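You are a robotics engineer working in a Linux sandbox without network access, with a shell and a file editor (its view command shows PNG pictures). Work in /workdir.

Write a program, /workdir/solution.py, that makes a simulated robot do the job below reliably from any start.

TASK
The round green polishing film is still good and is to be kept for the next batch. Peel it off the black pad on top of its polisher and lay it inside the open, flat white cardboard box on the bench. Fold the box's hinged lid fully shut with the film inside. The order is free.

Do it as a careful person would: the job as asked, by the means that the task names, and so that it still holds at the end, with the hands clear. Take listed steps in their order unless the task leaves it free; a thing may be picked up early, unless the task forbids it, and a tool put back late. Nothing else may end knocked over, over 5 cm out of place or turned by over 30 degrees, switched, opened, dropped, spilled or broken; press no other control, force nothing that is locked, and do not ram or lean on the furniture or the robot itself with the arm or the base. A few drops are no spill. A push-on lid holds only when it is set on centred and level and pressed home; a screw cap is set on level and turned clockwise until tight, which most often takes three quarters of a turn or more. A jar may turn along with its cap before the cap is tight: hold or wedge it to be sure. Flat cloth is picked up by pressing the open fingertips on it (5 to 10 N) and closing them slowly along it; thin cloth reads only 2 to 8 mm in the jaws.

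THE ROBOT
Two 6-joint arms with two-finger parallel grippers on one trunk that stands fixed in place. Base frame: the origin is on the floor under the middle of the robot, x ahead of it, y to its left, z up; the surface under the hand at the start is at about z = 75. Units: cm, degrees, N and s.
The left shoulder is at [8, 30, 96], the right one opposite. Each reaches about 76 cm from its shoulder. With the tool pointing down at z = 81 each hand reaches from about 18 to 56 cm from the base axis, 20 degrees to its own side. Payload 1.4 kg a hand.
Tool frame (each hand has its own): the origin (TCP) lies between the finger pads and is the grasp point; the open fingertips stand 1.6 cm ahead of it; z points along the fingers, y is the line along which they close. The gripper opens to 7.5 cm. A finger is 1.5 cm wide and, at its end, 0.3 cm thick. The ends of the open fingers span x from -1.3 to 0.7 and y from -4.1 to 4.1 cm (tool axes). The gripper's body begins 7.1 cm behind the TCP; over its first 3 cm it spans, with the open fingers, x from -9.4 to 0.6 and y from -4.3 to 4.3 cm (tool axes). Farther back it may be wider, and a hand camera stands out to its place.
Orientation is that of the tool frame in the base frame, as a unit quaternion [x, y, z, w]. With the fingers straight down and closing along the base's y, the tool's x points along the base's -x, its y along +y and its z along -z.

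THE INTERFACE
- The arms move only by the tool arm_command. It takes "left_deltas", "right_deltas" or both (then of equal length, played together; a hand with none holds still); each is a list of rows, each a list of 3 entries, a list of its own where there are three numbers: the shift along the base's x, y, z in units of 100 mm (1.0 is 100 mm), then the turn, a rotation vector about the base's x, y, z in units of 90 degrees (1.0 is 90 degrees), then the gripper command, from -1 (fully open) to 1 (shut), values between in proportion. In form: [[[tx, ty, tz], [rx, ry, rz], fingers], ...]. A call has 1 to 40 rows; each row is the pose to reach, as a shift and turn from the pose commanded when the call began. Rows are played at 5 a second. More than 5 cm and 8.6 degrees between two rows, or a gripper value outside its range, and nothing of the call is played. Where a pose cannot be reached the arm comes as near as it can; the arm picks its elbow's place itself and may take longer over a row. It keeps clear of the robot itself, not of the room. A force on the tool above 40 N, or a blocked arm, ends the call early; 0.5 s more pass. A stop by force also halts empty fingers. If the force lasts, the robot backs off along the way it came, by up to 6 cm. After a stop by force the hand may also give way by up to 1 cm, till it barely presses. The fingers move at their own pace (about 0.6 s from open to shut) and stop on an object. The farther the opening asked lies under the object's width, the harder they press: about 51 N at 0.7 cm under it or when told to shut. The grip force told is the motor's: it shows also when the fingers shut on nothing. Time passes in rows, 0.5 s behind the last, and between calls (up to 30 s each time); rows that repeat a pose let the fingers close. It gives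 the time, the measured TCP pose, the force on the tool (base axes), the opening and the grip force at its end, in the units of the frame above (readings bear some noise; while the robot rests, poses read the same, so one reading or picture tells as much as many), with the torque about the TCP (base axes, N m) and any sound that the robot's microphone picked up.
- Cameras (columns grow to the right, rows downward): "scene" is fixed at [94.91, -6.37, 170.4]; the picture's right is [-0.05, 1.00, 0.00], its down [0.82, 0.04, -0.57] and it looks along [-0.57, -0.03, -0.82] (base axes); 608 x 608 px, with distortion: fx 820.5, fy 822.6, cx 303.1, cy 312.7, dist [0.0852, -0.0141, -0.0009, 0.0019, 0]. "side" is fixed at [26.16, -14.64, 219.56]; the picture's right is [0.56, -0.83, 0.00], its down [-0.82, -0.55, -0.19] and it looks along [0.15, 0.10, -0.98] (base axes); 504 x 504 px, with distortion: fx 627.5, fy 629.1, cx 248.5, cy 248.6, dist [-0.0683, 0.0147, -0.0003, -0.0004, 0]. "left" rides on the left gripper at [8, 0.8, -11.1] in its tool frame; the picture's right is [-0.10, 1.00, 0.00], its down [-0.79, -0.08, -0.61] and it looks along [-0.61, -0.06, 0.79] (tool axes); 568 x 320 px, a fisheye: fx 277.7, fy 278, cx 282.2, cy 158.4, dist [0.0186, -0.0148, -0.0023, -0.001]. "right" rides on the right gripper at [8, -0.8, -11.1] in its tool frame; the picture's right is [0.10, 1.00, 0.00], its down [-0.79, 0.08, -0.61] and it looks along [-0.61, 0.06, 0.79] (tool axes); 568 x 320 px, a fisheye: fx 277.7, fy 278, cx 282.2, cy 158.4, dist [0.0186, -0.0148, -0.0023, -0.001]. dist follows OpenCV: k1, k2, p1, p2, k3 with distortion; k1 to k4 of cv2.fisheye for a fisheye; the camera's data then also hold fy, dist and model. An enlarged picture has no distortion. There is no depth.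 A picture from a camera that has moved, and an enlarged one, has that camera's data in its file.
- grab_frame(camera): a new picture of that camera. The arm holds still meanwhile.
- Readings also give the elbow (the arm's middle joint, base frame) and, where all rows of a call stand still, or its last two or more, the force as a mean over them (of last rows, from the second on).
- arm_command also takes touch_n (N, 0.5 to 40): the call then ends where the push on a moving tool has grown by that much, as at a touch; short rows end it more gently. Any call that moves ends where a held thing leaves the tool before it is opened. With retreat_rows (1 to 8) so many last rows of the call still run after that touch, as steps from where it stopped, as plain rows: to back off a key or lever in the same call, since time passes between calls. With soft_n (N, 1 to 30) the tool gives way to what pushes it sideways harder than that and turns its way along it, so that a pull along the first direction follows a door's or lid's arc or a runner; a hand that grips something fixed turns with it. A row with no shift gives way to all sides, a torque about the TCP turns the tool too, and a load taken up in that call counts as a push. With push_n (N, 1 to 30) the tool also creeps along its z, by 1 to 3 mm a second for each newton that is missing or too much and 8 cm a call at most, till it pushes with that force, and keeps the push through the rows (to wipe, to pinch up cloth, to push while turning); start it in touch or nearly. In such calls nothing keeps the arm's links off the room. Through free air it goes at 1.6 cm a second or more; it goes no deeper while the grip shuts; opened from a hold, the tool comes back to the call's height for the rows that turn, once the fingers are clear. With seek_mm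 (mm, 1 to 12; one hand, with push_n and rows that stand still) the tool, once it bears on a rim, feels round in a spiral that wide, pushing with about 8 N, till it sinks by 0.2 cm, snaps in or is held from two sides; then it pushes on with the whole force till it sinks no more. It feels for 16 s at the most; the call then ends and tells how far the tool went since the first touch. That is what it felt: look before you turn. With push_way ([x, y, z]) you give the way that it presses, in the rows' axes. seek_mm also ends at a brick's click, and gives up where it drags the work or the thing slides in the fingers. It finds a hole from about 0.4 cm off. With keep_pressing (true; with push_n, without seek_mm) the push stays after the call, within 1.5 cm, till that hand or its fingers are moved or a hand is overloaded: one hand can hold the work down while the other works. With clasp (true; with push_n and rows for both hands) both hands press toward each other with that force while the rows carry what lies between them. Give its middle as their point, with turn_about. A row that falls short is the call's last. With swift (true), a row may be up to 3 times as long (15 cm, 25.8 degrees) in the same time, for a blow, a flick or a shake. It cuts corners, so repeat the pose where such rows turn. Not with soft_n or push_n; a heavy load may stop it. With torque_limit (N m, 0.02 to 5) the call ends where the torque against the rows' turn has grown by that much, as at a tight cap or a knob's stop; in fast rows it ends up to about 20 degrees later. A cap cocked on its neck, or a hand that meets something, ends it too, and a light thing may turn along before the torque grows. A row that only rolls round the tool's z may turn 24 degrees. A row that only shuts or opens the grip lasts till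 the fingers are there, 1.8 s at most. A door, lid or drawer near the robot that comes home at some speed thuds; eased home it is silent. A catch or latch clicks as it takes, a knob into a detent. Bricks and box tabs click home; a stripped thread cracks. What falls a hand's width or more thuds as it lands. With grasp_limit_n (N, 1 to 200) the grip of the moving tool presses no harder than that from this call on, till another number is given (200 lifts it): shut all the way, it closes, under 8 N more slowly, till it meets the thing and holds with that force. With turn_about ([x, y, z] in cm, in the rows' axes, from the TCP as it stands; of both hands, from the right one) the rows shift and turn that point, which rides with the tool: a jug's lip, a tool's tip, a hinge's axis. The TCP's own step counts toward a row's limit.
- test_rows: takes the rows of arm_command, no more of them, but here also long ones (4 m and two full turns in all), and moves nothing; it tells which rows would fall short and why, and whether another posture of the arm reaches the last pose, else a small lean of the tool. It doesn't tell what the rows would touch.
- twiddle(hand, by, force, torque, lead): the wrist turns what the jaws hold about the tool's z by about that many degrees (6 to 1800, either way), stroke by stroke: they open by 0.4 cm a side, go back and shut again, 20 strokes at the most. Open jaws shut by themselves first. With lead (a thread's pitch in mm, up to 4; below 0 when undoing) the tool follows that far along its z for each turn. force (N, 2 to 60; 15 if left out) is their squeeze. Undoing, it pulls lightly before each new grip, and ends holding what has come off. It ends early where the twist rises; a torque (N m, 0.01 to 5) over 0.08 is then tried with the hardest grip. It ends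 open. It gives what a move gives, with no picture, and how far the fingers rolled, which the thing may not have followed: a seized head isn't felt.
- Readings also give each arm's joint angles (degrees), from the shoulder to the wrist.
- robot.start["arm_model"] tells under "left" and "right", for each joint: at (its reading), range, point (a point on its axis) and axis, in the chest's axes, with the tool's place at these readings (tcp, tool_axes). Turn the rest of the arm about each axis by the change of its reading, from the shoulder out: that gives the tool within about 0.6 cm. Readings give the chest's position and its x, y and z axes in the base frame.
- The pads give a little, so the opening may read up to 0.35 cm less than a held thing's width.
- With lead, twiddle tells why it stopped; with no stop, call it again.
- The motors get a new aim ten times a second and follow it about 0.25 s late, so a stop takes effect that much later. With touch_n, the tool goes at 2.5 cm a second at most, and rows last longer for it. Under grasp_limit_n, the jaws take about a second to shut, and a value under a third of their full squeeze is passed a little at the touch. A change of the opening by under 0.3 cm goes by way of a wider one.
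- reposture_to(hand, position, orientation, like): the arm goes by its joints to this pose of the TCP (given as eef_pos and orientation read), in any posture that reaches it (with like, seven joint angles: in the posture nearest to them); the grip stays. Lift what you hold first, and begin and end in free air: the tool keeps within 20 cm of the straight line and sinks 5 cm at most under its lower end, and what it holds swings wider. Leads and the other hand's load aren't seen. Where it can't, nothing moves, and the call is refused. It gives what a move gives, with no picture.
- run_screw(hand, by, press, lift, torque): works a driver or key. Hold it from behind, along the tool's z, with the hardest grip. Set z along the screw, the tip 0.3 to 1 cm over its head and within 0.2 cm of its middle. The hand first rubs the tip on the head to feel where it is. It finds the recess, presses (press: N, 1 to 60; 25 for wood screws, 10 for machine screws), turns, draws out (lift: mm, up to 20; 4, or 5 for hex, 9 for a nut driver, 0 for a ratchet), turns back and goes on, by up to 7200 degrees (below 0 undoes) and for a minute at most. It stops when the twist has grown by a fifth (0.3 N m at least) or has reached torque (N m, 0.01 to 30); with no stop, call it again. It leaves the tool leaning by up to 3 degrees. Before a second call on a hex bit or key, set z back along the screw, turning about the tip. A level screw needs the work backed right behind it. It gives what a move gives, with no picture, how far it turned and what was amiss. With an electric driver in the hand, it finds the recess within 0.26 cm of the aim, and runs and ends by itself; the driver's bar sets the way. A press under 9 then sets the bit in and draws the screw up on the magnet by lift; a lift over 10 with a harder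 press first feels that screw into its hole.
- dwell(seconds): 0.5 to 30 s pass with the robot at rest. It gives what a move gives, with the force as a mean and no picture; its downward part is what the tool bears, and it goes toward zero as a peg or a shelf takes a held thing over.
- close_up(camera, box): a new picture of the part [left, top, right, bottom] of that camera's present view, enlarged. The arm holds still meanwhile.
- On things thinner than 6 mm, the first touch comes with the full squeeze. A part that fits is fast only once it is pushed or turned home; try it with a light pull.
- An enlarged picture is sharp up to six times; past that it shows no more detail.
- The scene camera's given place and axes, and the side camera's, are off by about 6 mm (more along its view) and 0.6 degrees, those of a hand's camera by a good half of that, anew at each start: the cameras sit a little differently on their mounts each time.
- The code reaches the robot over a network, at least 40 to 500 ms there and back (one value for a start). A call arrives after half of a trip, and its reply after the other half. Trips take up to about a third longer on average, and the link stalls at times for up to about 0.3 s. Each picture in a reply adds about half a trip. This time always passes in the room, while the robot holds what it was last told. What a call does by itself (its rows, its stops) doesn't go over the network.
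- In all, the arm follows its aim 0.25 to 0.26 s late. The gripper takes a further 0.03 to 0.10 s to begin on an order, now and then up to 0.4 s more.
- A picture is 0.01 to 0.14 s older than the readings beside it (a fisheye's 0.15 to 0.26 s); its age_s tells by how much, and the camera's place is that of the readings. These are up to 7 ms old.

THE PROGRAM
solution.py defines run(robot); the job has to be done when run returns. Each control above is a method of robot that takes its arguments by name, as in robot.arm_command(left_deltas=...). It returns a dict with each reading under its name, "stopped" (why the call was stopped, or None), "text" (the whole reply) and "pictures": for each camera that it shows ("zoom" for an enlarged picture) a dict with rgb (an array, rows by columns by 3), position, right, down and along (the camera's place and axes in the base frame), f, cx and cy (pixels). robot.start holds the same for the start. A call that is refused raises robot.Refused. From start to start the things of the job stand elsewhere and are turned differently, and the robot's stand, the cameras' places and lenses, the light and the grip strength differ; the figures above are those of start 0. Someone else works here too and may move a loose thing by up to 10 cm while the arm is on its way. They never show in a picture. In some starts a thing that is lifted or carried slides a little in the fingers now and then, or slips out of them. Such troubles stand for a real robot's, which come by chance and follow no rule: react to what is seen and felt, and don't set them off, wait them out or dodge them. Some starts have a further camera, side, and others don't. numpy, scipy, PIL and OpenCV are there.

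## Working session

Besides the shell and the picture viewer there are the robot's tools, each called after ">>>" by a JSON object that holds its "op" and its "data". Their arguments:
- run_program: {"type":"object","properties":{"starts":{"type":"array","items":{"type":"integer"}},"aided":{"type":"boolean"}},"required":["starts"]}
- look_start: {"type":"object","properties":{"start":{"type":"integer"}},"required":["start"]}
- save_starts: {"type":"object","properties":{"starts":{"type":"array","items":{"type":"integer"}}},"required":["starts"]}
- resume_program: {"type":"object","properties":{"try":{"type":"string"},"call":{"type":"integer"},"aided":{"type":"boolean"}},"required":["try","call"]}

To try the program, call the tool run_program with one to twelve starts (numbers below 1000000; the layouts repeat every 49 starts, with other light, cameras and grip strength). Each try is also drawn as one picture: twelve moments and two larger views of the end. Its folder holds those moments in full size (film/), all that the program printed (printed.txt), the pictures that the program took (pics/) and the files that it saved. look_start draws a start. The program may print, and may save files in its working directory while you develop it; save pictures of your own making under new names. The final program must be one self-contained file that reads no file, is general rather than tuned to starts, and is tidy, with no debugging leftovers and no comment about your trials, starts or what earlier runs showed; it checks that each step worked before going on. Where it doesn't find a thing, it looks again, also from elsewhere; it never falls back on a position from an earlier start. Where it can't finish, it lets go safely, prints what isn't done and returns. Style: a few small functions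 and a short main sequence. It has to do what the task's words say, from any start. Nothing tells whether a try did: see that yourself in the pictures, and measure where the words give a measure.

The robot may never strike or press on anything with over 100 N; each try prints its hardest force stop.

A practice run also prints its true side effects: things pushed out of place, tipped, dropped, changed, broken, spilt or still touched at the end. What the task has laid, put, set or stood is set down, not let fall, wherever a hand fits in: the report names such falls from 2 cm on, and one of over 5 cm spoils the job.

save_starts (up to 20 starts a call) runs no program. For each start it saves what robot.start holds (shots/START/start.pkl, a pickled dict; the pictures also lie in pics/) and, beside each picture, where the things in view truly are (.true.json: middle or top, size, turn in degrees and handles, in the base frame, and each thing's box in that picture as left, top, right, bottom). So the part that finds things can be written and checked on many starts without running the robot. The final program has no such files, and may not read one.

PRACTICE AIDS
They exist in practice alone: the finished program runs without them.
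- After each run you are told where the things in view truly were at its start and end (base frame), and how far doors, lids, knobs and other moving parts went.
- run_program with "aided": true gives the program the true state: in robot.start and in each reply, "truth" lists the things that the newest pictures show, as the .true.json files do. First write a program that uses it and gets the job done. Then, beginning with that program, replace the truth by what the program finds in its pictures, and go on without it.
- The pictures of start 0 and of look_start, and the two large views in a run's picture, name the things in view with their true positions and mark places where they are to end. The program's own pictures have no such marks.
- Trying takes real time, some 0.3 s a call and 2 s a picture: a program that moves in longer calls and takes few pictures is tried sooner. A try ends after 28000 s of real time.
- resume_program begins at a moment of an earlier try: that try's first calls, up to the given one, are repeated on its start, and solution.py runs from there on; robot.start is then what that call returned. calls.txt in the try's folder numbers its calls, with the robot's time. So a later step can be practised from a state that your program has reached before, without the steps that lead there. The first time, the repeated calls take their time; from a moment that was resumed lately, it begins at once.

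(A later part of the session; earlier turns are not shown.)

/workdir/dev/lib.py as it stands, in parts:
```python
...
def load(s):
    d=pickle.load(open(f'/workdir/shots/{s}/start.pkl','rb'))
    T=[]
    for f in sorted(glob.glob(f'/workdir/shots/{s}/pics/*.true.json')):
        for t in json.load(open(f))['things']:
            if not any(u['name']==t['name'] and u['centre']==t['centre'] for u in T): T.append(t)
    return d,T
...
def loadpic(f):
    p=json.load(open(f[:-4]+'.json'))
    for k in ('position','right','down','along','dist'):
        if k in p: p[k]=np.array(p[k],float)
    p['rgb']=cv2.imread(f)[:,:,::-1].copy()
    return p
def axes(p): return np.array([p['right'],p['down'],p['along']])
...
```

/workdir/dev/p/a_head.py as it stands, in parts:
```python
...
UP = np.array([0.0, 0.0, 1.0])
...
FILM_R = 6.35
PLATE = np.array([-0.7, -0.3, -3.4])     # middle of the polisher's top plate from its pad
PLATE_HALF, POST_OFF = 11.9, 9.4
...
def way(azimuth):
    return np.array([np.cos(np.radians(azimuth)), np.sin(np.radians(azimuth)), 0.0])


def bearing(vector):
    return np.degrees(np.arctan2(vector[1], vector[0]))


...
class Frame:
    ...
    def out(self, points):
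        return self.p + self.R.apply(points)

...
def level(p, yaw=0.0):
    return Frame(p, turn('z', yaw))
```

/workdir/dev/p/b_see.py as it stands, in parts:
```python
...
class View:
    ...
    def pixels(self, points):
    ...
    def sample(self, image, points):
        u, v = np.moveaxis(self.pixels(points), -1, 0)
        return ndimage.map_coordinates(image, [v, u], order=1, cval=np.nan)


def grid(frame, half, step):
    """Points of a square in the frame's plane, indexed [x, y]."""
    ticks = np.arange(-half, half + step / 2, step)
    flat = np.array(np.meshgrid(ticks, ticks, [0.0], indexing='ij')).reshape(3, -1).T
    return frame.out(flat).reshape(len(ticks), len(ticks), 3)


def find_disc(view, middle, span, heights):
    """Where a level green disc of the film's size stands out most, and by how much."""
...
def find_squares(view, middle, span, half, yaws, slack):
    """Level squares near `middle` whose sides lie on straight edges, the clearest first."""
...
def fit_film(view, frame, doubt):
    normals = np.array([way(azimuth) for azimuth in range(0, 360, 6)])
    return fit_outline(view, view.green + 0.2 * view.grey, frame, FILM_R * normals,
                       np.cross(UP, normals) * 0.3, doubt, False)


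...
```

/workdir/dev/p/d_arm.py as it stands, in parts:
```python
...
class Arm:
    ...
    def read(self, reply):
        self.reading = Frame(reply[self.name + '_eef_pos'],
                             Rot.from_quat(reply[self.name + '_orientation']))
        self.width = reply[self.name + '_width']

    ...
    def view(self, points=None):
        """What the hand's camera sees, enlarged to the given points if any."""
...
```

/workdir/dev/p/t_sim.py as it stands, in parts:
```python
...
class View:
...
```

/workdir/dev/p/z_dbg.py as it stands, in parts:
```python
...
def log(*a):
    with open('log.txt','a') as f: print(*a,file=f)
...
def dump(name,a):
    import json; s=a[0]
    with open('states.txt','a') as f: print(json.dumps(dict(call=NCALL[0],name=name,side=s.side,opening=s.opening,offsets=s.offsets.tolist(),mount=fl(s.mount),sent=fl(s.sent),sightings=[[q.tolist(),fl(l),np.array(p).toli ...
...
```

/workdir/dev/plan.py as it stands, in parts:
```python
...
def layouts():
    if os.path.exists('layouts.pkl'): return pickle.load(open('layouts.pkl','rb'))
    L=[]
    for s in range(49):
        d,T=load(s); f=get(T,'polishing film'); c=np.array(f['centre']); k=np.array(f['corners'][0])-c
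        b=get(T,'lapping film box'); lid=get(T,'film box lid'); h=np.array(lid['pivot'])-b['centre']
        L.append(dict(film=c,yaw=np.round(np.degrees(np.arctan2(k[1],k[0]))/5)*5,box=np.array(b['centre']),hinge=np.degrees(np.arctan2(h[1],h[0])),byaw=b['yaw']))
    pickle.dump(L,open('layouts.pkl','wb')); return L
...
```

```bash
cd /workdir; python3 dev/sum.py 032 | cut -c1-420; echo; cut -c1-230 runs/032_start104/log.txt; ls runs/032_start104/pics
```

```text
032_start102 rl Done: the film lies in the box and the lid is shut. | sights 4 boxclear 0.53 8 off ['[-0.16 -0.36  0.  ]', '[-0.18 -0.33  0.  ]'] lid [('[0.4 0. ]', '0.78')] cl (1.9, 'peel_film') plans ['3.8/2.9/t72', '2.2/2.3/t72', '10.6/2.8/t30', '8.3/3.5/t25'] box []  
032_start104  Not done: the film is not in the box and the lid is not shut | sights 0 boxclear 0.67 1 off [] lid [] cl (9.0, 'rest') plans [] box []  
032_start105 lr Done: the film lies in the box and the lid is shut. | sights 4 boxclear 0.55 8 off ['[-0.3   0.33  0.  ]', '[-0.34  0.29  0.  ]'] lid [('[-0.6 -1. ]', '0.78')] cl (1.6, 'let_go') plans ['6.4/3.4/t66', '10.2/2.1/t72', '10.5/2.6/t30', '8.4/2.6/t25'] box []  
032_start106 r Done: the film lies in the box and the lid is shut. | sights 5 boxclear 0.57 8 off ['[-0.27  0.31  0.  ]', '[-0.27  0.3   0.  ]'] lid [('[0.8 0.4]', '0.76')] cl (1.9, 'fold_lid') plans ['3.3/3.4/t72', '8.5/2.2/t72', '4.0/3.3/t10', '5.6/3.3/t25'] box []  
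032_start109 rl Done: the film lies in the box and the lid is shut. | sights 4 boxclear 0.5 8 off ['[ 0.39 -0.32  0.  ]', '[ 0.34 -0.35  0.  ]'] lid [('[ 0.  -0.2]', '0.75')] cl (1.6, 'fold_lid') plans ['3.6/2.9/t72', '9.2/1.8/t72', '9.6/3.2/t30', '8.8/3.1/t35'] box []  
032_start112 r Done: the film lies in the box and the lid is shut. | sights 4 boxclear 0.56 8 off ['[ 0.02 -0.37  0.  ]', '[ 0.06 -0.36  0.  ]'] lid [('[0.8 2. ]', '0.75')] cl (1.4, 'peel_film') plans ['3.7/2.9/t72', '7.3/1.8/t72', '4.8/2.5/t40', '4.8/3.8/t25'] box []  
032_start116 rl Done: the film lies in the box and the lid is shut. | sights 4 boxclear 0.52 8 off ['[-0.14 -0.35  0.  ]', '[-0.15 -0.31  0.  ]'] lid [('[0.7 1.3]', '0.78')] cl (1.8, 'peel_film') plans ['3.5/2.9/t72', '9.5/2.1/t72', '11.9/2.5/t40', '6.7/3.5/t25'] box []  
032_start118 r Done: the film lies in the box and the lid is shut. | sights 4 boxclear 0.56 8 off ['[-0.32 -0.19  0.  ]', '[-0.32 -0.21  0.  ]'] lid [('[ 1.3 -0.2]', '0.70')] cl (1.6, 'peel_film') plans ['3.3/2.9/t72', '9.1/1.7/t72', '4.1/3.3/t10', '6.9/3.3/t25'] box []  
032_start124 rl Done: the film lies in the box and the lid is shut. | sights 5 boxclear 0.58 8 off ['[ 0.39 -0.35  0.  ]', '[ 0.32 -0.32  0.  ]'] lid [('[-0.6  1.5]', '0.76')] cl (2.1, 'fold_lid') plans ['3.4/3.3/t77', '7.2/2.6/t66', '7.3/3.3/t30', '5.0/3.6/t25'] box []  
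032_start125 l Done: the film lies in the box and the lid is shut. | sights 4 boxclear 0.56 8 off ['[-0.02  0.4   0.  ]', '[0.04 0.39 0.  ]'] lid [('[-0.4 -0.7]', '0.74')] cl (1.7, 'peel_film') plans ['3.5/3.4/t66', '10.2/1.9/t72', '8.9/2.8/t30', '6.4/3.6/t25'] box []  
032_start127 r Done: the film lies in the box and the lid is shut. | sights 4 boxclear 0.52 8 off ['[-0.33  0.33  0.  ]', '[-0.38  0.28  0.  ]'] lid [('[-0.6 -1. ]', '0.78')] cl (1.3, 'look_down') plans ['3.7/3.4/t66', '9.8/1.7/t72', '9.8/3.1/t30', '3.3/1.8/t25'] box []  
032_start129 rl Done: the film lies in the box and the lid is shut. | sights 4 boxclear 0.56 8 off ['[0.11 0.05 0.  ]', '[0.09 0.06 0.  ]'] lid [('[-0.6 -0.2]', '0.78')] cl (1.4, 'peel_film') plans ['3.5/2.9/t72', '9.3/1.7/t72', '11.5/2.5/t40', '3.1/3.9/t25'] box []  


#1 withdraw:491 l t 1.9 cmd [38.28 30.22 93.54] lag [ 0.05 -0.04 -0.23] dR [ 0.1  0.7 -0.1] w 7.51 F [6.6 0.  1.3] cl 9.0 el 81
#2 withdraw:493 l t 4.5 cmd [ 24.  22. 102.] lag [ 0.2  -0.11 -0.18] dR [-0.1  0.6  0.1] w 0.01 F [ 1.3  0.5 -0.1] cl 9.0 el 89
#3 rest:486 l t 8.2 cmd [ 23.93  31.57 105.  ] lag [ 0.05 -0.02  0.06] dR [0.1 0.2 0.3] w 0.01 F [ 0.4 -3.7  2.3] cl 9.0 el 97
#4 withdraw:491 r t 10.0 cmd [ 38.29 -30.03  93.45] lag [-0.04  0.01 -0.14] dR [0.1 0.6 0.1] w 7.47 F [ 4.7 -0.5  1.4] cl 9.0 el 81
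#5 withdraw:493 r t 12.7 cmd [ 24. -22. 102.] lag [ 0.23 -0.    0.01] dR [ 0.6 -0.1  0.1] w 0.0 F [ 2.3 -0.8  2. ] cl 9.0 el 89
#6 rest:486 r t 16.3 cmd [ 23.93 -31.57 105.  ] lag [-0.06  0.08 -0.04] dR [-0.   0.3 -0.1] w 0.0 F [1.6 1.1 0.6] cl 9.0 el 97
   #7 find_disc -> 21.52 <[ 65.5 -23.5  86. ] yaw 0.0 tilt [0. 0.]> 
   #7 fit_film -> <[ 67.18 -23.18  86.57] yaw 0.5 tilt [-0.1  9.9]> clear 0.36 [0.02 0.7  0.71 0.01] 
   #7 find_pad -> <[ 67.18 -23.18  86.57] yaw -2.5 tilt [0. 0.]> 
#9 look_out:499 r t 25.4 cmd [ 35.49  -9.35 113.  ] lag [-0.05 -0.05  0.27] dR [ 0.5  0.3 -0.2] w 0.0 F [-0.1 -0.9  0.4] cl 22.5 el 98
#11 look_out:499 r t 28.3 cmd [ 40.77 -20.68 113.  ] lag [-0.02  0.18  0.18] dR [-0.1 -0.1  0.4] w 0.0 F [1.  3.8 0.4] cl 27.1 el 105
   #12 fit_fingers -> <[-0.06  0.19 -0.31] yaw 0.2 tilt [-0.8  0.7]> clear 0.74 [0.77 0.75 0.73 0.71] 
#13 look_down:505 r t 31.7 cmd [ 41.21 -30.32 104.  ] lag [-0.02  0.11  0.05] dR [-0.5 -0.4  0.2] w 0.0 F [ 0.1 -0.1 -0.5] cl 19.3 el 101
   #16 fit_box -> <[ 43.63 -15.81  75.94] yaw 85.8 tilt [-0.4 -4.9]> clear 0.67 [0.75 0.34 0.78 0.8 ] 
   #16 lid_vote -> -0.10 
   #16 lid_vote -> 0.73 
   #16 lid_vote -> -0.70 
   #16 lid_vote -> -0.34 
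   offsets [-0.  -0.4  0.4  0.2  1.8 -1.4]
   #16 on_bench -> <[ 43.18 -17.58  75.02] yaw 175.7 tilt [0. 0.]> 
   #16 find_box -> <[ 43.18 -17.58  75.02] yaw 175.7 tilt [0. 0.]> 
#17 look_out:499 r t 35.8 cmd [ 41.78 -26.01 113.  ] lag [ 0.16 -0.09 -0.16] dR [ 0.4  0.7 -0.1] w 0.0 F [ 2.7 -0.3  2.7] cl 19.8 el 101
#18 look_at_pad:554 r t 39.9 cmd [ 50.29 -25.06  98.57] lag [0.02 0.01 0.33] dR [0.1 0.1 0.3] w 0.0 F [-1.  -0.9  3.4] cl 10.7 el 106
   #20 find_disc -> 4.91 <[ 72.68 -27.68  88.57] yaw 0.0 tilt [0. 0.]> 
   #20 fit_film -> <[ 73.23 -28.94  88.61] yaw -0.7 tilt [ 3.8 -4.4]> clear 0.19 [0.26 0.1  0.12 0.3 ] 
#21 run:863 l t 42.6 cmd [ 23.98  31.55 110.06] lag [-0.03  0.04 -0.2 ] dR [ 0. -0.  0.] w 0.01 F [-0.9 -0.5 -4.1] cl 23.1 el 82
#22 run:863 r t 44.4 cmd [ 50.31 -25.05 103.89] lag [ 0.02  0.06 -0.67] dR [-0.4  1.   0.1] w 0.0 F [ 1.5 -0.5 -3.1] cl 11.3 el 107
END 
000_left.json
000_left.png
000_right.json
000_right.png
000_scene.json
000_scene.png
000_side.json
000_side.png
009_scene.json
009_scene.png
010_right.json
010_right.png
013_right.json
013_right.png
015_right.json
015_right.png
018_right.json
018_right.png
019_right.json
019_right.png
020_zoom.json
020_zoom.png
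024_right.json
024_right.png
025_zoom.json
025_zoom.png
```

```bash
cd /workdir; python3 -c "
from PIL import Image
a=Image.open('runs/032_start104/pics/009_scene.png').convert('RGB'); b=Image.open('runs/032_start104/pics/025_zoom.png').convert('RGB'); print(a.size,b.size)
b.thumbnail((608,608))
m=Image.new('RGB',(a.width+b.width,max(a.height,b.height))); m.paste(a,(0,0)); m.paste(b,(a.width,0)); m.save('/tmp/m.png')"; cat runs/032_start104/pics/009_scene.json
```

```text
(608, 608) (568, 568)
{"position": [78.1, 54.67, 161.05], "right": [-0.8907, 0.4547, 0.0], "down": [0.2763, 0.5413, -0.7941], "along": [-0.3611, -0.7073, -0.6078], "f": 671.8, "cx": 303.1, "cy": 312.7, "fy": 673.5, "dist": [0.0852, -0.0141, -0.0009, 0.0019, 0], "model": "radial", "age_s": 0.016}
```

View /tmp/m.png

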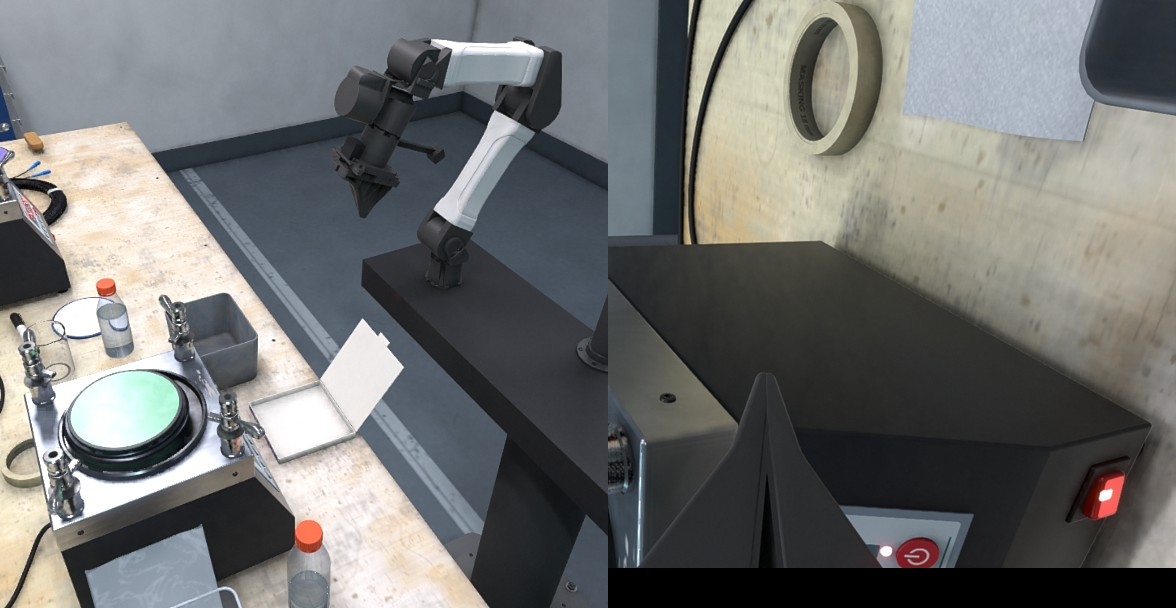

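```bash
cd /workdir; ls shots | wc -l; ls shots | tr '\n' ' '; echo; cat dev/p/t_scene2.py; python3 - <<'E'
import re,glob,numpy as np
S={}
for f in sorted(glob.glob('/workdir/runs/*/log.txt')):
    T=open(f).read().split('\n')
    for i,l in enumerate(T):
        for k in ('find_pad ->','sight_film ->','film_offset ->'):
            if k in l and i>1 and 'fit_film' in T[i-1] and 'find_disc' in T[i-2]:
                S.setdefault(k,[]).append((float(re.search(r'-> (\S+)',T[i-2])[1]),float(re.search(r'clear (\S+)',T[i-1])[1]),f.split('/')[-2]))
for k,v in S.items():
    print(k,len(v)); print('  score',[(a,c) for a,b,c in sorted(v)[:8]],np.median([x[0] for x in v])); print('  clear',[(b,c) for a,b,c in sorted(v,key=lambda x:x[1])[:8]],np.median([x[1] for x in v]))
E
```

```text
49
0 1 10 11 12 13 14 15 16 17 18 19 2 20 21 22 23 24 25 26 27 28 29 3 30 31 32 33 34 35 36 37 38 39 4 40 41 42 43 44 45 46 47 48 5 6 7 8 9 
from t_plan import *
exec(open('b_see.py').read())
from lib import load
np.set_printoptions(precision=2,suppress=True,linewidth=200)
E={}
for i,l in enumerate(L):
    d,T=load(i); v=View(d['pictures']['scene']); g0=v.green.copy()
    for k in (0,0.2,0.6):
        v.green=g0+(k-.2)*v.grey
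        g,sup=fit_film(v,Frame(l['film']+[.5,.5,1],turn("z",0)),2)
        E.setdefault(k,[]).append(np.linalg.norm(g.p-v.eye)-np.linalg.norm(l['film']-v.eye))
for k in E: e=np.array(E[k]); print(k,e.mean().round(2),e.std().round(2),e.min().round(1),e.max().round(1))
find_pad -> 49
  score [(21.52, '032_start104'), (27.83, '021_start23'), (29.73, '025_start40'), (31.38, '025_start28'), (31.7, '032_start118'), (33.11, '032_start102'), (38.36, '031_start90'), (39.09, '025_start34')] 45.33
  clear [(0.36, '032_start104'), (0.52, '016_start16'), (0.52, '025_start16'), (0.56, '032_start125'), (0.57, '014_start0'), (0.57, '015_start0'), (0.57, '016_start0'), (0.57, '025_start0')] 0.73
sight_film -> 228
  score [(26.77, '021_start19'), (32.79, '021_start19'), (34.25, '020_start19'), (34.44, '031_start79'), (35.89, '031_start79'), (36.1, '016_start19'), (36.48, '016_start19'), (36.52, '020_start19')] 45.82
  clear [(0.43, '021_start19'), (0.47, '031_start79'), (0.48, '018_start0'), (0.51, '018_start0'), (0.51, '031_start70'), (0.52, '020_start19'), (0.52, '021_start46'), (0.52, '031_start51')] 0.71
film_offset -> 48
  score [(30.25, '031_start50'), (31.3, '031_start52'), (32.29, '031_start70'), (32.36, '032_start129'), (32.64, '032_start124'), (33.35, '031_start79'), (33.56, '032_start125'), (33.58, '031_start86')] 37.6
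  clear [(0.51, '032_start124'), (0.54, '030_start28'), (0.55, '032_start109'), (0.56, '031_start50'), (0.56, '031_start52'), (0.56, '031_start70'), (0.56, '032_start109'), (0.57, '031_start51')] 0.595
```

>>> {"op": "save_starts", "data": {"starts": [1000,1001,1002,1003,1004,1005,1006,1007,1008,1009,1010,1011,1012,1013,1014,1015,1016,1017,1018,1019]}}

```text
shots/1000: start.pkl, pics/000_scene.true.json, pics/000_right.true.json, pics/000_left.true.json, pics/000_side.true.json
shots/1001: start.pkl, pics/000_scene.true.json, pics/000_right.true.json, pics/000_left.true.json, pics/000_side.true.json
shots/1002: start.pkl, pics/000_scene.true.json, pics/000_right.true.json, pics/000_left.true.json, pics/000_side.true.json
shots/1003: start.pkl, pics/000_scene.true.json, pics/000_right.true.json, pics/000_left.true.json, pics/000_side.true.json
shots/1004: start.pkl, pics/000_scene.true.json, pics/000_right.true.json, pics/000_left.true.json, pics/000_side.true.json
shots/1005: start.pkl, pics/000_scene.true.json, pics/000_right.true.json, pics/000_left.true.json, pics/000_side.true.json
shots/1006: start.pkl, pics/000_scene.true.json, pics/000_right.true.json, pics/000_left.true.json, pics/000_side.true.json
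shots/1007: start.pkl, pics/000_scene.true.json, pics/000_right.true.json, pics/000_left.true.json, pics/000_side.true.json
shots/1008: start.pkl, pics/000_scene.true.json, pics/000_right.true.json, pics/000_left.true.json, pics/000_side.true.json
shots/1009: start.pkl, pics/000_scene.true.json, pics/000_right.true.json, pics/000_left.true.json, pics/000_side.true.json
shots/1010: start.pkl, pics/000_scene.true.json, pics/000_right.true.json, pics/000_left.true.json, pics/000_side.true.json
shots/1011: start.pkl, pics/000_scene.true.json, pics/000_right.true.json, pics/000_left.true.json, pics/000_side.true.json
shots/1012: start.pkl, pics/000_scene.true.json, pics/000_right.true.json, pics/000_left.true.json, pics/000_side.true.json
shots/1013: start.pkl, pics/000_scene.true.json, pics/000_right.true.json, pics/000_left.true.json, pics/000_side.true.json
shots/1014: start.pkl, pics/000_scene.true.json, pics/000_right.true.json, pics/000_left.true.json, pics/000_side.true.json
shots/1015: start.pkl, pics/000_scene.true.json, pics/000_right.true.json, pics/000_left.true.json, pics/000_side.true.json
shots/1016: start.pkl, pics/000_scene.true.json, pics/000_right.true.json, pics/000_left.true.json, pics/000_side.true.json
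shots/1017: start.pkl, pics/000_scene.true.json, pics/000_right.true.json, pics/000_left.true.json, pics/000_side.true.json
shots/1018: start.pkl, pics/000_scene.true.json, pics/000_right.true.json, pics/000_left.true.json, pics/000_side.true.json
shots/1019: start.pkl, pics/000_scene.true.json, pics/000_right.true.json, pics/000_left.true.json, pics/000_side.true.json
```

>>> {"op": "save_starts", "data": {"starts": [1020,1021,1022,1023,1024,1025,1026,1027,1028,1029,1030,1031,1032,1033,1034,1035,1036,1037,1038,1039]}}

```text
shots/1020: start.pkl, pics/000_scene.true.json, pics/000_right.true.json, pics/000_left.true.json, pics/000_side.true.json
shots/1021: start.pkl, pics/000_scene.true.json, pics/000_right.true.json, pics/000_left.true.json, pics/000_side.true.json
shots/1022: start.pkl, pics/000_scene.true.json, pics/000_right.true.json, pics/000_left.true.json, pics/000_side.true.json
shots/1023: start.pkl, pics/000_scene.true.json, pics/000_right.true.json, pics/000_left.true.json, pics/000_side.true.json
shots/1024: start.pkl, pics/000_scene.true.json, pics/000_right.true.json, pics/000_left.true.json, pics/000_side.true.json
shots/1025: start.pkl, pics/000_scene.true.json, pics/000_right.true.json, pics/000_left.true.json, pics/000_side.true.json
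shots/1026: start.pkl, pics/000_scene.true.json, pics/000_right.true.json, pics/000_left.true.json, pics/000_side.true.json
shots/1027: start.pkl, pics/000_scene.true.json, pics/000_right.true.json, pics/000_left.true.json, pics/000_side.true.json
shots/1028: start.pkl, pics/000_scene.true.json, pics/000_right.true.json, pics/000_left.true.json, pics/000_side.true.json
shots/1029: start.pkl, pics/000_scene.true.json, pics/000_right.true.json, pics/000_left.true.json, pics/000_side.true.json
shots/1030: start.pkl, pics/000_scene.true.json, pics/000_right.true.json, pics/000_left.true.json, pics/000_side.true.json
shots/1031: start.pkl, pics/000_scene.true.json, pics/000_right.true.json, pics/000_left.true.json, pics/000_side.true.json
shots/1032: start.pkl, pics/000_scene.true.json, pics/000_right.true.json, pics/000_left.true.json, pics/000_side.true.json
shots/1033: start.pkl, pics/000_scene.true.json, pics/000_right.true.json, pics/000_left.true.json, pics/000_side.true.json
shots/1034: start.pkl, pics/000_scene.true.json, pics/000_right.true.json, pics/000_left.true.json, pics/000_side.true.json
shots/1035: start.pkl, pics/000_scene.true.json, pics/000_right.true.json, pics/000_left.true.json, pics/000_side.true.json
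shots/1036: start.pkl, pics/000_scene.true.json, pics/000_right.true.json, pics/000_left.true.json, pics/000_side.true.json
shots/1037: start.pkl, pics/000_scene.true.json, pics/000_right.true.json, pics/000_left.true.json, pics/000_side.true.json
shots/1038: start.pkl, pics/000_scene.true.json, pics/000_right.true.json, pics/000_left.true.json, pics/000_side.true.json
shots/1039: start.pkl, pics/000_scene.true.json, pics/000_right.true.json, pics/000_left.true.json, pics/000_side.true.json
```

>>> {"op": "save_starts", "data": {"starts": [1040,1041,1042,1043,1044,1045,1046,1047,1048,1049,1050,1051,1052,1053,1054,1055,1056,1057,1058,1059]}}

```text
shots/1040: start.pkl, pics/000_scene.true.json, pics/000_right.true.json, pics/000_left.true.json, pics/000_side.true.json
shots/1041: start.pkl, pics/000_scene.true.json, pics/000_right.true.json, pics/000_left.true.json, pics/000_side.true.json
shots/1042: start.pkl, pics/000_scene.true.json, pics/000_right.true.json, pics/000_left.true.json, pics/000_side.true.json
shots/1043: start.pkl, pics/000_scene.true.json, pics/000_right.true.json, pics/000_left.true.json, pics/000_side.true.json
shots/1044: start.pkl, pics/000_scene.true.json, pics/000_right.true.json, pics/000_left.true.json, pics/000_side.true.json
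shots/1045: start.pkl, pics/000_scene.true.json, pics/000_right.true.json, pics/000_left.true.json, pics/000_side.true.json
shots/1046: start.pkl, pics/000_scene.true.json, pics/000_right.true.json, pics/000_left.true.json, pics/000_side.true.json
shots/1047: start.pkl, pics/000_scene.true.json, pics/000_right.true.json, pics/000_left.true.json, pics/000_side.true.json
shots/1048: start.pkl, pics/000_scene.true.json, pics/000_right.true.json, pics/000_left.true.json, pics/000_side.true.json
shots/1049: start.pkl, pics/000_scene.true.json, pics/000_right.true.json, pics/000_left.true.json, pics/000_side.true.json
shots/1050: start.pkl, pics/000_scene.true.json, pics/000_right.true.json, pics/000_left.true.json, pics/000_side.true.json
shots/1051: start.pkl, pics/000_scene.true.json, pics/000_right.true.json, pics/000_left.true.json, pics/000_side.true.json
shots/1052: start.pkl, pics/000_scene.true.json, pics/000_right.true.json, pics/000_left.true.json, pics/000_side.true.json
shots/1053: start.pkl, pics/000_scene.true.json, pics/000_right.true.json, pics/000_left.true.json, pics/000_side.true.json
shots/1054: start.pkl, pics/000_scene.true.json, pics/000_right.true.json, pics/000_left.true.json, pics/000_side.true.json
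shots/1055: start.pkl, pics/000_scene.true.json, pics/000_right.true.json, pics/000_left.true.json, pics/000_side.true.json
shots/1056: start.pkl, pics/000_scene.true.json, pics/000_right.true.json, pics/000_left.true.json, pics/000_side.true.json
shots/1057: start.pkl, pics/000_scene.true.json, pics/000_right.true.json, pics/000_left.true.json, pics/000_side.true.json
shots/1058: start.pkl, pics/000_scene.true.json, pics/000_right.true.json, pics/000_left.true.json, pics/000_side.true.json
shots/1059: start.pkl, pics/000_scene.true.json, pics/000_right.true.json, pics/000_left.true.json, pics/000_side.true.json
```

>>> {"op": "save_starts", "data": {"starts": [1060,1061,1062,1063,1064,1065,1066,1067,1068,1069,1070,1071,1072,1073,1074,1075,1076,1077,1078,1079]}}

```text
shots/1060: start.pkl, pics/000_scene.true.json, pics/000_right.true.json, pics/000_left.true.json, pics/000_side.true.json
shots/1061: start.pkl, pics/000_scene.true.json, pics/000_right.true.json, pics/000_left.true.json, pics/000_side.true.json
shots/1062: start.pkl, pics/000_scene.true.json, pics/000_right.true.json, pics/000_left.true.json, pics/000_side.true.json
shots/1063: start.pkl, pics/000_scene.true.json, pics/000_right.true.json, pics/000_left.true.json, pics/000_side.true.json
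shots/1064: start.pkl, pics/000_scene.true.json, pics/000_right.true.json, pics/000_left.true.json, pics/000_side.true.json
shots/1065: start.pkl, pics/000_scene.true.json, pics/000_right.true.json, pics/000_left.true.json, pics/000_side.true.json
shots/1066: start.pkl, pics/000_scene.true.json, pics/000_right.true.json, pics/000_left.true.json, pics/000_side.true.json
shots/1067: start.pkl, pics/000_scene.true.json, pics/000_right.true.json, pics/000_left.true.json, pics/000_side.true.json
shots/1068: start.pkl, pics/000_scene.true.json, pics/000_right.true.json, pics/000_left.true.json, pics/000_side.true.json
shots/1069: start.pkl, pics/000_scene.true.json, pics/000_right.true.json, pics/000_left.true.json, pics/000_side.true.json
shots/1070: start.pkl, pics/000_scene.true.json, pics/000_right.true.json, pics/000_left.true.json, pics/000_side.true.json
shots/1071: start.pkl, pics/000_scene.true.json, pics/000_right.true.json, pics/000_left.true.json, pics/000_side.true.json
shots/1072: start.pkl, pics/000_scene.true.json, pics/000_right.true.json, pics/000_left.true.json, pics/000_side.true.json
shots/1073: start.pkl, pics/000_scene.true.json, pics/000_right.true.json, pics/000_left.true.json, pics/000_side.true.json
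shots/1074: start.pkl, pics/000_scene.true.json, pics/000_right.true.json, pics/000_left.true.json, pics/000_side.true.json
shots/1075: start.pkl, pics/000_scene.true.json, pics/000_right.true.json, pics/000_left.true.json, pics/000_side.true.json
shots/1076: start.pkl, pics/000_scene.true.json, pics/000_right.true.json, pics/000_left.true.json, pics/000_side.true.json
shots/1077: start.pkl, pics/000_scene.true.json, pics/000_right.true.json, pics/000_left.true.json, pics/000_side.true.json
shots/1078: start.pkl, pics/000_scene.true.json, pics/000_right.true.json, pics/000_left.true.json, pics/000_side.true.json
shots/1079: start.pkl, pics/000_scene.true.json, pics/000_right.true.json, pics/000_left.true.json, pics/000_side.true.json
```

>>> {"op": "save_starts", "data": {"starts": [1080,1081,1082,1083,1084,1085,1086,1087,1088,1089,1090,1091,1092,1093,1094,1095,1096,1097,104,153]}}

```text
shots/1080: start.pkl, pics/000_scene.true.json, pics/000_right.true.json, pics/000_left.true.json, pics/000_side.true.json
shots/1081: start.pkl, pics/000_scene.true.json, pics/000_right.true.json, pics/000_left.true.json, pics/000_side.true.json
shots/1082: start.pkl, pics/000_scene.true.json, pics/000_right.true.json, pics/000_left.true.json, pics/000_side.true.json
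shots/1083: start.pkl, pics/000_scene.true.json, pics/000_right.true.json, pics/000_left.true.json, pics/000_side.true.json
shots/1084: start.pkl, pics/000_scene.true.json, pics/000_right.true.json, pics/000_left.true.json, pics/000_side.true.json
shots/1085: start.pkl, pics/000_scene.true.json, pics/000_right.true.json, pics/000_left.true.json, pics/000_side.true.json
shots/1086: start.pkl, pics/000_scene.true.json, pics/000_right.true.json, pics/000_left.true.json, pics/000_side.true.json
shots/1087: start.pkl, pics/000_scene.true.json, pics/000_right.true.json, pics/000_left.true.json, pics/000_side.true.json
shots/1088: start.pkl, pics/000_scene.true.json, pics/000_right.true.json, pics/000_left.true.json, pics/000_side.true.json
shots/1089: start.pkl, pics/000_scene.true.json, pics/000_right.true.json, pics/000_left.true.json, pics/000_side.true.json
shots/1090: start.pkl, pics/000_scene.true.json, pics/000_right.true.json, pics/000_left.true.json, pics/000_side.true.json
shots/1091: start.pkl, pics/000_scene.true.json, pics/000_right.true.json, pics/000_left.true.json, pics/000_side.true.json
shots/1092: start.pkl, pics/000_scene.true.json, pics/000_right.true.json, pics/000_left.true.json, pics/000_side.true.json
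shots/1093: start.pkl, pics/000_scene.true.json, pics/000_right.true.json, pics/000_left.true.json, pics/000_side.true.json
shots/1094: start.pkl, pics/000_scene.true.json, pics/000_right.true.json, pics/000_left.true.json, pics/000_side.true.json
shots/1095: start.pkl, pics/000_scene.true.json, pics/000_right.true.json, pics/000_left.true.json, pics/000_side.true.json
shots/1096: start.pkl, pics/000_scene.true.json, pics/000_right.true.json, pics/000_left.true.json, pics/000_side.true.json
shots/1097: start.pkl, pics/000_scene.true.json, pics/000_right.true.json, pics/000_left.true.json, pics/000_side.true.json
shots/104: start.pkl, pics/000_scene.true.json, pics/000_right.true.json, pics/000_left.true.json, pics/000_side.true.json
shots/153: start.pkl, pics/000_scene.true.json, pics/000_right.true.json, pics/000_left.true.json, pics/000_side.true.json
```

```bash
cd /workdir; cat dev/lib.py | head -30; cat dev/p/t_plan.py | head -20; nproc; python3 -c "
import json;print(json.load(open('shots/1000/pics/000_scene.true.json')))" | cut -c1-900
```

```text
import pickle,json,glob,os
import numpy as np, cv2
def load(s):
    d=pickle.load(open(f'/workdir/shots/{s}/start.pkl','rb'))
    T=[]
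    for f in sorted(glob.glob(f'/workdir/shots/{s}/pics/*.true.json')):
        for t in json.load(open(f))['things']:
            if not any(u['name']==t['name'] and u['centre']==t['centre'] for u in T): T.append(t)
    return d,T
def get(T,n): return next(t for t in T if t['name']==n)
def loadpic(f):
    p=json.load(open(f[:-4]+'.json'))
    for k in ('position','right','down','along','dist'):
        if k in p: p[k]=np.array(p[k],float)
    p['rgb']=cv2.imread(f)[:,:,::-1].copy()
    return p
def axes(p): return np.array([p['right'],p['down'],p['along']])
def project(p,X):
    c=(np.atleast_2d(X)-p['position'])@axes(p).T
    K=np.array([[p['f'],0,p['cx']],[0,p.get('fy',p['f']),p['cy']],[0,0,1.]])
    if p.get('model')=='fisheye':
        r=np.hypot(c[:,0],c[:,1]); th=np.arctan2(r,c[:,2]); k=p['dist']
        td=th*(1+k[0]*th**2+k[1]*th**4+k[2]*th**6+k[3]*th**8)
        return c[:,:2]*(td/np.maximum(r,1e-9))[:,None]*[K[0,0],K[1,1]]+K[:2,2]
    return cv2.projectPoints(c,np.zeros(3),np.zeros(3),K,np.array(p.get('dist',np.zeros(5)),float))[0][:,0]
def rays(p,uv):
    uv=np.atleast_2d(uv).astype(float)
    K=np.array([[p['f'],0,p['cx']],[0,p.get('fy',p['f']),p['cy']],[0,0,1.]])
    if p.get('model')=='fisheye': n=cv2.fisheye.undistortPoints(uv[:,None],K,np.array(p['dist'],float))[:,0]
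    else: n=cv2.undistortPoints(uv[:,None],K,np.array(p.get('dist',np.zeros(5)),float))[:,0]
import sys,time; sys.path.insert(0,'..')
for f in ('a_head','c_plan'): exec(open(f+'.py').read())
import pickle
L=pickle.load(open('../layouts.pkl','rb'))
import plan
def setup(l):
    side=1 if l['film'][1]>0 else -1
    R=turn('z',l['yaw']); plate=Frame(l['film']+R.apply([-.7,-.3,-3.4]),R)
    box=Frame([*l['box'][:2],75],turn('z',l['hinge']))
    return side,plate,box
if __name__=='__main__':
  seen=set()
  for i,l in enumerate(L):
    k=(tuple(l['film'].round(0)),l['yaw'])
    if k in seen: continue
    seen.add(k)
    side,plate,box=setup(l); c=l['film']; t0=time.time(); opts=[]
    rad=bearing(c-[6,30*side,0])
    for face,d,h,tilt,roll,r in product((-90,0,90),(-15,0,15),(-30,-15,0,15,30),(60,66,72),(0,-45,45,-90,90),(1.8,3,4.2)):
        az=plate.yaw+face+d
2
{'time_s': 0.0, 'things': [{'name': 'polishing film', 'centre': [71.8, -6.9, 101.9], 'corners': [[78.2, -6.9, 101.9], [71.8, -0.6, 101.9], [65.5, -6.9, 101.9], [71.8, -13.3, 101.9]], 'top_z': 101.9, 'box': [376, 258, 458, 296]}, {'name': 'lapping film box', 'centre': [44.1, -12.1, 75.7], 'size': [14.0, 14.0, 1.4], 'yaw': 91.0, 'tilt': 0, 'foot_top_z': [75.0, 76.4], 'box': [295, 474, 404, 582]}, {'name': 'film box lid', 'centre': [33.0, -12.3, 82.3], 'handles': [[28.8, -12.3, 88.3]], 'moves': 'turns', 'axis': [0.02, -1.0, 0.0], 'pivot': [37.1, -12.2, 76.5], 'now': 125.0, 'shut_open': [0.0, 125.0], 'box': [263, 512, 387, 576]}, {'name': 'waste water tub', 'centre': [51.0, -38.5, 80.0], 'size': [16.0, 13.0, 10.0], 'yaw': -90.0, 'tilt': 0, 'foot_top_z': [75.0, 85.0], 'box': [495, 471, 621, 629]}, {'name': 'mains switch', 'centre': [53.4, 33.4, 78.5], 'handles': [[53.0, 33.3, 78.5]], 'moves':
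```

```bash
cd /workdir/dev/p; cat > t_pad.py <<'E'
import sys,time,os,pickle; sys.path.insert(0,'..')
os.environ['OMP_NUM_THREADS']='1'; os.environ['OPENBLAS_NUM_THREADS']='1'
for f in ('a_head','b_see','c_plan','d_arm','e_steps'): exec(open(f+'.py').read())
cv2.setNumThreads(1)
from lib import load
np.set_printoptions(precision=2,suppress=True,linewidth=200)
L=pickle.load(open('../layouts.pkl','rb'))
exec(open(sys.argv[1]).read())
def one(s):
    d,T=load(s); l=L[s%49]; out=[]
    for c in ('scene','side'):
        if c not in d['pictures']: continue
        v=View(d['pictures'][c]); t0=time.time(); score,clear,pad=method(v)
        out.append((s,c,round(float(score),1),round(float(clear),2),pad.p-l['film'],round((pad.yaw-l['yaw']+45)%90-45,1),round(time.time()-t0,1)))
    return out
if __name__=='__main__':
    from multiprocessing import Pool
    S=sorted(int(x) for x in os.listdir('/workdir/shots'))
    R=sum(Pool(2).map(one,S),[]); pickle.dump(R,open('/tmp/pad_%s.pkl'%sys.argv[1][:-3],'wb'))
    for c in ('scene','side'):
        r=[x for x in R if x[1]==c]; good=[x for x in r if np.linalg.norm(x[4])<3.2 and abs(x[5])<4]
        print(c,len(r),'good',len(good),'err sd',np.std([x[4] for x in good],axis=0),'mean',np.mean([x[4] for x in good],axis=0),'clear pct',np.percentile([x[3] for x in good],[0,2,5,25,50]),'score',np.percentile([x[2] for x in good],[0,2,5,25,50]),'t',np.mean([x[6] for x in r]))
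        for x in r:
            if not any(x is g for g in good): print('   ',*x)
E
cat > m_old.py <<'E'
def method(view):
    score, disc = find_disc(view, [60, 0], 60, range(80, 121, 2))
    film,clear = fit_film(view, disc, 1); film=film.p
    plates = find_squares(view, level(film, bearing(film)).out(PLATE), 1.6, PLATE_HALF, bearing(film) + np.arange(-45, 45, 1.5), 0.5)
    return score,clear.mean(),level(film, plates[0].yaw)
E
time python3 t_pad.py m_old.py
```

```text
scene 149 good 143 err sd [0.75 0.89 0.84] mean [-0.07 -0.14  0.41] clear pct [0.51 0.52 0.57 0.7  0.74] score [20.1  25.65 28.   41.35 47.1 ] t 2.218791946308725
    32 scene 44.1 0.73 [ 0.55 -2.74  2.91] -0.8 2.8
    104 scene 21.5 0.36 [ -4.64 -16.24 -15.37] -1.0 2.3
    1026 scene 47.5 0.75 [-1.95 -2.21  1.65] -1.0 2.9
    1042 scene 42.9 0.73 [ 1.01 -1.66  2.6 ] -1.9 2.3
    1048 scene 49.7 0.77 [0.52 2.39 3.78] -2.0 2.3
    1072 scene 53.5 0.76 [1.17 0.06 0.11] 8.5 2.0
side 149 good 127 err sd [0.65 0.53 0.88] mean [-0.56  0.02  1.14] clear pct [0.65 0.7  0.7  0.73 0.75] score [21.   28.22 30.72 40.8  45.  ] t 2.216778523489933
    2 side 44.8 0.75 [-1.93  0.24  3.26] -0.9 2.1
    4 side 44.4 0.73 [-2.11  0.86  3.56] -0.5 2.4
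    6 side 42.9 0.74 [-1.03  0.22  3.28] -0.9 2.5
    7 side 49.0 0.76 [-0.88 -0.5   3.32] -2.1 2.2
    10 side 51.8 0.76 [-1.33 -0.97  3.19] -0.4 2.9
    20 side 49.3 0.76 [-1.74 -0.01  3.47] 0.4 2.3
    29 side 49.1 0.75 [-1.5   0.77  2.93] -1.0 2.9
    34 side 42.4 0.72 [-1.54  0.7   2.91] -0.5 2.2
    43 side 47.5 0.76 [-1.98 -0.05  2.9 ] 1.0 2.3
    1012 side 48.7 0.77 [-1.34 -0.11  3.32] -0.1 2.3
    1023 side 45.8 0.73 [-1.54  0.06  2.94] -0.4 2.3
    1024 side 54.1 0.78 [-1.86  0.62  3.25] -1.1 2.6
    1028 side 46.0 0.74 [-1.33  0.76  2.95] -1.3 2.2
    1031 side 42.8 0.74 [-1.2   0.19  3.07] 0.6 2.6
    1033 side 46.5 0.76 [-0.46  0.49  3.53] 0.9 2.4
    1061 side 44.3 0.73 [-0.69 -1.3   3.28] -1.1 2.1
    1080 side 47.8 0.75 [-1.83  0.17  3.17] -1.0 2.1
    1081 side 51.9 0.76 [-1.72 -0.32  3.08] -1.4 1.7
    1086 side 46.0 0.77 [-0.94  0.09  3.83] -1.0 2.1
    1089 side 52.6 0.76 [-1.76  0.39  3.03] -0.8 1.9
    1094 side 46.3 0.76 [-1.49 -0.44  3.36] -1.7 2.5
    1096 side 49.3 0.77 [-1.65  0.71  3.16] -0.5 2.3
real	5m39.753s
user	10m37.248s
sys	0m5.480s
```

```bash
cd /workdir/dev/p; cat > m_new.py <<'E'
PAD_Z=101.9
def method(view):
    score, disc = find_disc(view, [60, 0], 60, [PAD_Z])
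    film,clear = fit_film(view, disc, 1)
    sight=film.p-view.eye; film=view.eye+sight*(PAD_Z-view.eye[2])/sight[2]
    plates = find_squares(view, level(film, bearing(film)).out(PLATE), 1.6, PLATE_HALF, bearing(film) + np.arange(-45, 45, 1.5), 0.5)
    return score,clear.mean(),level(film, plates[0].yaw)
E
time python3 t_pad.py m_new.py; python3 - <<'E'
import pickle,numpy as np
R=pickle.load(open('/tmp/pad_m_new.pkl','rb'))
print(sorted([(abs(x[5]),x[0],x[1]) for x in R])[-10:]); print(sorted([(x[2],x[3],x[0],x[1]) for x in R])[:8]); print(sorted([(x[3],x[2],x[0],x[1]) for x in R])[:8])
E
```

```text
scene 149 good 147 err sd [0.69 0.81 0.  ] mean [-0.05 -0.08  0.  ] clear pct [0.51 0.51 0.57 0.7  0.74] score [19.3  24.79 26.51 40.65 46.3 ] t 0.8959731543624161
    1048 scene 44.9 0.76 [ 2.92 -1.48  0.  ] -2.6 1.1
    1072 scene 53.7 0.76 [ 1.13 -0.06  0.  ] 8.4 0.9
side 149 good 149 err sd [0.47 0.47 0.  ] mean [0.09 0.04 0.  ] clear pct [0.68 0.7  0.71 0.73 0.75] score [20.2  28.55 31.8  40.9  44.5 ] t 0.8664429530201344
[(np.float64(1.8), 1035, 'side'), (np.float64(1.9), 27, 'side'), (np.float64(2.0), 37, 'side'), (np.float64(2.0), 1042, 'scene'), (np.float64(2.0), 1070, 'scene'), (np.float64(2.1), 1053, 'side'), (np.float64(2.4), 1004, 'scene'), (np.float64(2.4), 1054, 'scene'), (np.float64(2.6), 1048, 'scene'), (np.float64(8.4), 1072, 'scene')]
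[(19.3, 0.65, 104, 'scene'), (20.2, 0.68, 1042, 'side'), (20.4, 0.67, 1089, 'scene'), (24.7, 0.67, 1070, 'scene'), (24.8, 0.71, 29, 'scene'), (25.4, 0.68, 42, 'scene'), (25.5, 0.69, 1054, 'scene'), (25.6, 0.7, 1096, 'scene')]
[(0.51, 46.3, 8, 'scene'), (0.51, 48.2, 16, 'scene'), (0.51, 52.9, 1062, 'scene'), (0.51, 53.7, 6, 'scene'), (0.54, 46.0, 1009, 'scene'), (0.54, 48.1, 39, 'scene'), (0.57, 46.5, 1094, 'scene'), (0.57, 50.9, 43, 'scene')]
real	2m17.680s
user	4m15.954s
sys	0m4.791s
```

```bash
cd /workdir/dev/p; cp -r /workdir/dev/p /workdir/dev/p_v3; cat > t_glare.py <<'E'
import sys,time,os,pickle,glob,re; sys.path.insert(0,'..')
os.environ['OMP_NUM_THREADS']='1'; os.environ['OPENBLAS_NUM_THREADS']='1'
for f in ('a_head','b_see'): exec(open('../p_v3/'+f+'.py').read())
cv2.setNumThreads(1)
from lib import loadpic
np.set_printoptions(precision=2,suppress=True,linewidth=200)
L=pickle.load(open('../layouts.pkl','rb'))
def old(view,near,span):
    score, disc = find_disc(view, near.p, span, near.p[2] + np.linspace(-span, span, 13))
    film, clear = fit_film(view, disc, span / 3); return film,clear.mean(),score
def new(view,near,span):
    doubt=span/3; R=[]
    for rise in (-2*doubt,0,2*doubt):
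        score,disc=find_disc(view,near.p,span,[near.p[2]+rise]); film,clear=fit_film(view,disc,doubt)
        R.append((film,clear.mean(),score))
    return max(R,key=lambda r:r[1]*(r[2]>10))
def glare(pic,film,rng):
    v=View(pic); c=v.pixels(film.p+4*way(rng.uniform(0,360))); r=np.linalg.norm(v.pixels(film.p+6.35*np.cross(UP,v.axes[2])/np.linalg.norm(np.cross(UP,v.axes[2])))-v.pixels(film.p))
    y,x=np.indices(v.grey.shape); a=np.clip(1.3*np.exp(-((x-c[0])**2+(y-c[1])**2)/(2*(0.75*r)**2)),0,1)*np.clip(v.green/20,0,1)*(v.grey>90)
    q=dict(pic); q['rgb']=(pic['rgb']*(1-a[...,None])+255*a[...,None]).astype(np.uint8); return q
def one(f):
    s=int(re.search(r'start(\d+)',f)[1]); near=level(L[s%49]['film']); pic=loadpic(f); I=level([0,0,0])
    if pic['position'][2]<105 or np.linalg.norm(pic['position']-near.p)>42 or (near.p-pic['position'])@pic['along']<0.9*np.linalg.norm(near.p-pic['position']): return []
    o=old(View(pic,I),near,7)
    if o[2]<20: return []
    rng=np.random.default_rng(s); near=level(o[0].p+rng.uniform(-3,3,3))
    n=new(View(pic,I),near,6); g=glare(pic,o[0],rng); og=old(View(g,I),near,6); ng=new(View(g,I),near,6)
    return [(f,o[1],*[(round(float(np.linalg.norm(x[0].p-o[0].p)),2),round(float(x[1]),2),round(float(x[2]))) for x in (n,og,ng)])]
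if __name__=='__main__':
    from multiprocessing import Pool
    F=sorted(glob.glob('/workdir/runs/03[12]_*/pics/*_zoom.png'))
    R=sum(Pool(2).map(one,F),[]); print(len(R))
    for k,nm in ((2,'new'),(3,'old+glare'),(4,'new+glare')):
        e=np.array([r[k] for r in R]); print(nm,'err pct',np.percentile(e[:,0],[50,90,98,100]),'clear',np.percentile(e[:,1],[0,10,50]),'score',np.percentile(e[:,2],[0,10,50]))
        for r in sorted(R,key=lambda r:-r[k][0])[:5]: print('    ',r[0][14:],round(r[1],2),r[k])
E
time python3 t_glare.py
```

```text
97
new err pct [0.02 0.06 1.04 4.92] clear [0.42 0.64 0.71] score [18. 25. 37.]
     031_start79/pics/073_zoom.png 0.34 (4.92, 0.48, 22)
     031_start52/pics/060_zoom.png 0.59 (1.95, 0.42, 27)
     031_start51/pics/050_zoom.png 0.52 (0.96, 0.5, 27)
     031_start90/pics/064_zoom.png 0.59 (0.59, 0.6, 40)
     031_start86/pics/066_zoom.png 0.58 (0.35, 0.63, 26)
old+glare err pct [ 0.76  5.99  9.41 10.2 ] clear [0.09 0.18 0.52] score [ 5.  7. 12.]
     031_start70/pics/034_zoom.png 0.57 (10.2, 0.22, 12)
     031_start90/pics/064_zoom.png 0.59 (9.48, 0.09, 5)
     032_start112/pics/029_zoom.png 0.76 (9.4, 0.12, 8)
     031_start70/pics/054_zoom.png 0.66 (8.76, 0.13, 10)
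     031_start93/pics/050_zoom.png 0.66 (8.71, 0.24, 11)
new+glare err pct [0.46 6.3  7.76 8.76] clear [0.04 0.15 0.58] score [ 3.  5. 11.]
     031_start70/pics/054_zoom.png 0.66 (8.76, 0.13, 10)
     031_start84/pics/045_zoom.png 0.75 (8.33, 0.23, 12)
     031_start90/pics/064_zoom.png 0.59 (7.71, 0.15, 4)
     031_start86/pics/026_zoom.png 0.79 (7.3, 0.33, 8)
     031_start58/pics/048_zoom.png 0.72 (7.29, 0.28, 14)
real	1m56.876s
user	3m32.882s
sys	0m4.496s
```

```bash
cd /workdir/dev/p; cat > m_f2.py <<'E'
def find_disc2(view, middle, span):
    radii = np.linalg.norm(grid(level([0, 0, 0]), 8, 0.5), axis=2)
    disc, ring = (radii < FILM_R) * 1.0, ((radii > FILM_R) & (radii < 8)) * 1.0
    points = grid(level(middle), span + 8, 0.5)
    def contrast(image):
        values = view.sample(image, points)
        inside, around = (
            cv2.filter2D(np.nan_to_num(values), -1, area)
            / np.maximum(cv2.filter2D(np.isfinite(values) * 1.0, -1, area), 0.6 * area.sum())
            for area in (disc, ring))
        return (inside - np.maximum(around, 0))[16:-16, 16:-16]
    score=contrast(view.green+0.2*view.grey); best = np.unravel_index(score.argmax(), score.shape)
    return contrast(view.green)[best], level(points[16:-16, 16:-16][best]), score[best]
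E
python3 - <<'E'
s=open('t_glare.py').read()
s=s.replace("def new(view","exec(open('m_f2.py').read())\ndef new(view").replace("score,disc=find_disc(view,near.p,span,[near.p[2]+rise]);","score,disc,_=find_disc2(view,near.p+rise*UP,span);").replace("r[1]*(r[2]>10)","r[1]")
s=s.replace("og=old(View(g,I),near,6);","og=one_fit(View(g,I),near,6);").replace("def glare","""def one_fit(view,near,span):
    score,disc,_=max((find_disc2(view,near.p+rise*UP,span) for rise in np.linspace(-span,span,13)),key=lambda r:r[2])
    film,clear=fit_film(view,disc,span/3); return film,clear.mean(),score
def glare""").replace("'old+glare'","'onefit+glare'")
open('t_glare2.py','w').write(s)
E
time python3 t_glare2.py
```

```text
97
new err pct [0.02 0.06 1.04 5.24] clear [0.42 0.64 0.71] score [16.  23.6 36. ]
     031_start79/pics/073_zoom.png 0.34 (5.24, 0.47, 22)
     031_start52/pics/060_zoom.png 0.59 (1.95, 0.42, 27)
     031_start51/pics/050_zoom.png 0.52 (0.96, 0.5, 27)
     031_start90/pics/064_zoom.png 0.59 (0.59, 0.6, 40)
     031_start93/pics/050_zoom.png 0.66 (0.31, 0.7, 19)
onefit+glare err pct [0.07 0.12 0.18 0.24] clear [0.29 0.58 0.67] score [1. 5. 9.]
     031_start79/pics/073_zoom.png 0.34 (0.24, 0.29, 1)
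     032_start118/pics/029_zoom.png 0.72 (0.19, 0.67, 11)
     032_start118/pics/044_zoom.png 0.67 (0.18, 0.6, 9)
     031_start52/pics/060_zoom.png 0.59 (0.16, 0.51, 5)
     032_start109/pics/046_zoom.png 0.65 (0.16, 0.58, 11)
new+glare err pct [0.07 0.13 0.84 4.97] clear [0.36 0.58 0.66] score [-3.  4.  9.]
     031_start79/pics/073_zoom.png 0.34 (4.97, 0.44, 4)
     031_start52/pics/060_zoom.png 0.59 (1.93, 0.36, 1)
     031_start90/pics/064_zoom.png 0.59 (0.74, 0.51, 2)
     031_start93/pics/050_zoom.png 0.66 (0.29, 0.62, -3)
     031_start86/pics/066_zoom.png 0.58 (0.18, 0.53, 0)
real	2m10.870s
user	3m56.785s
sys	0m4.540s
```

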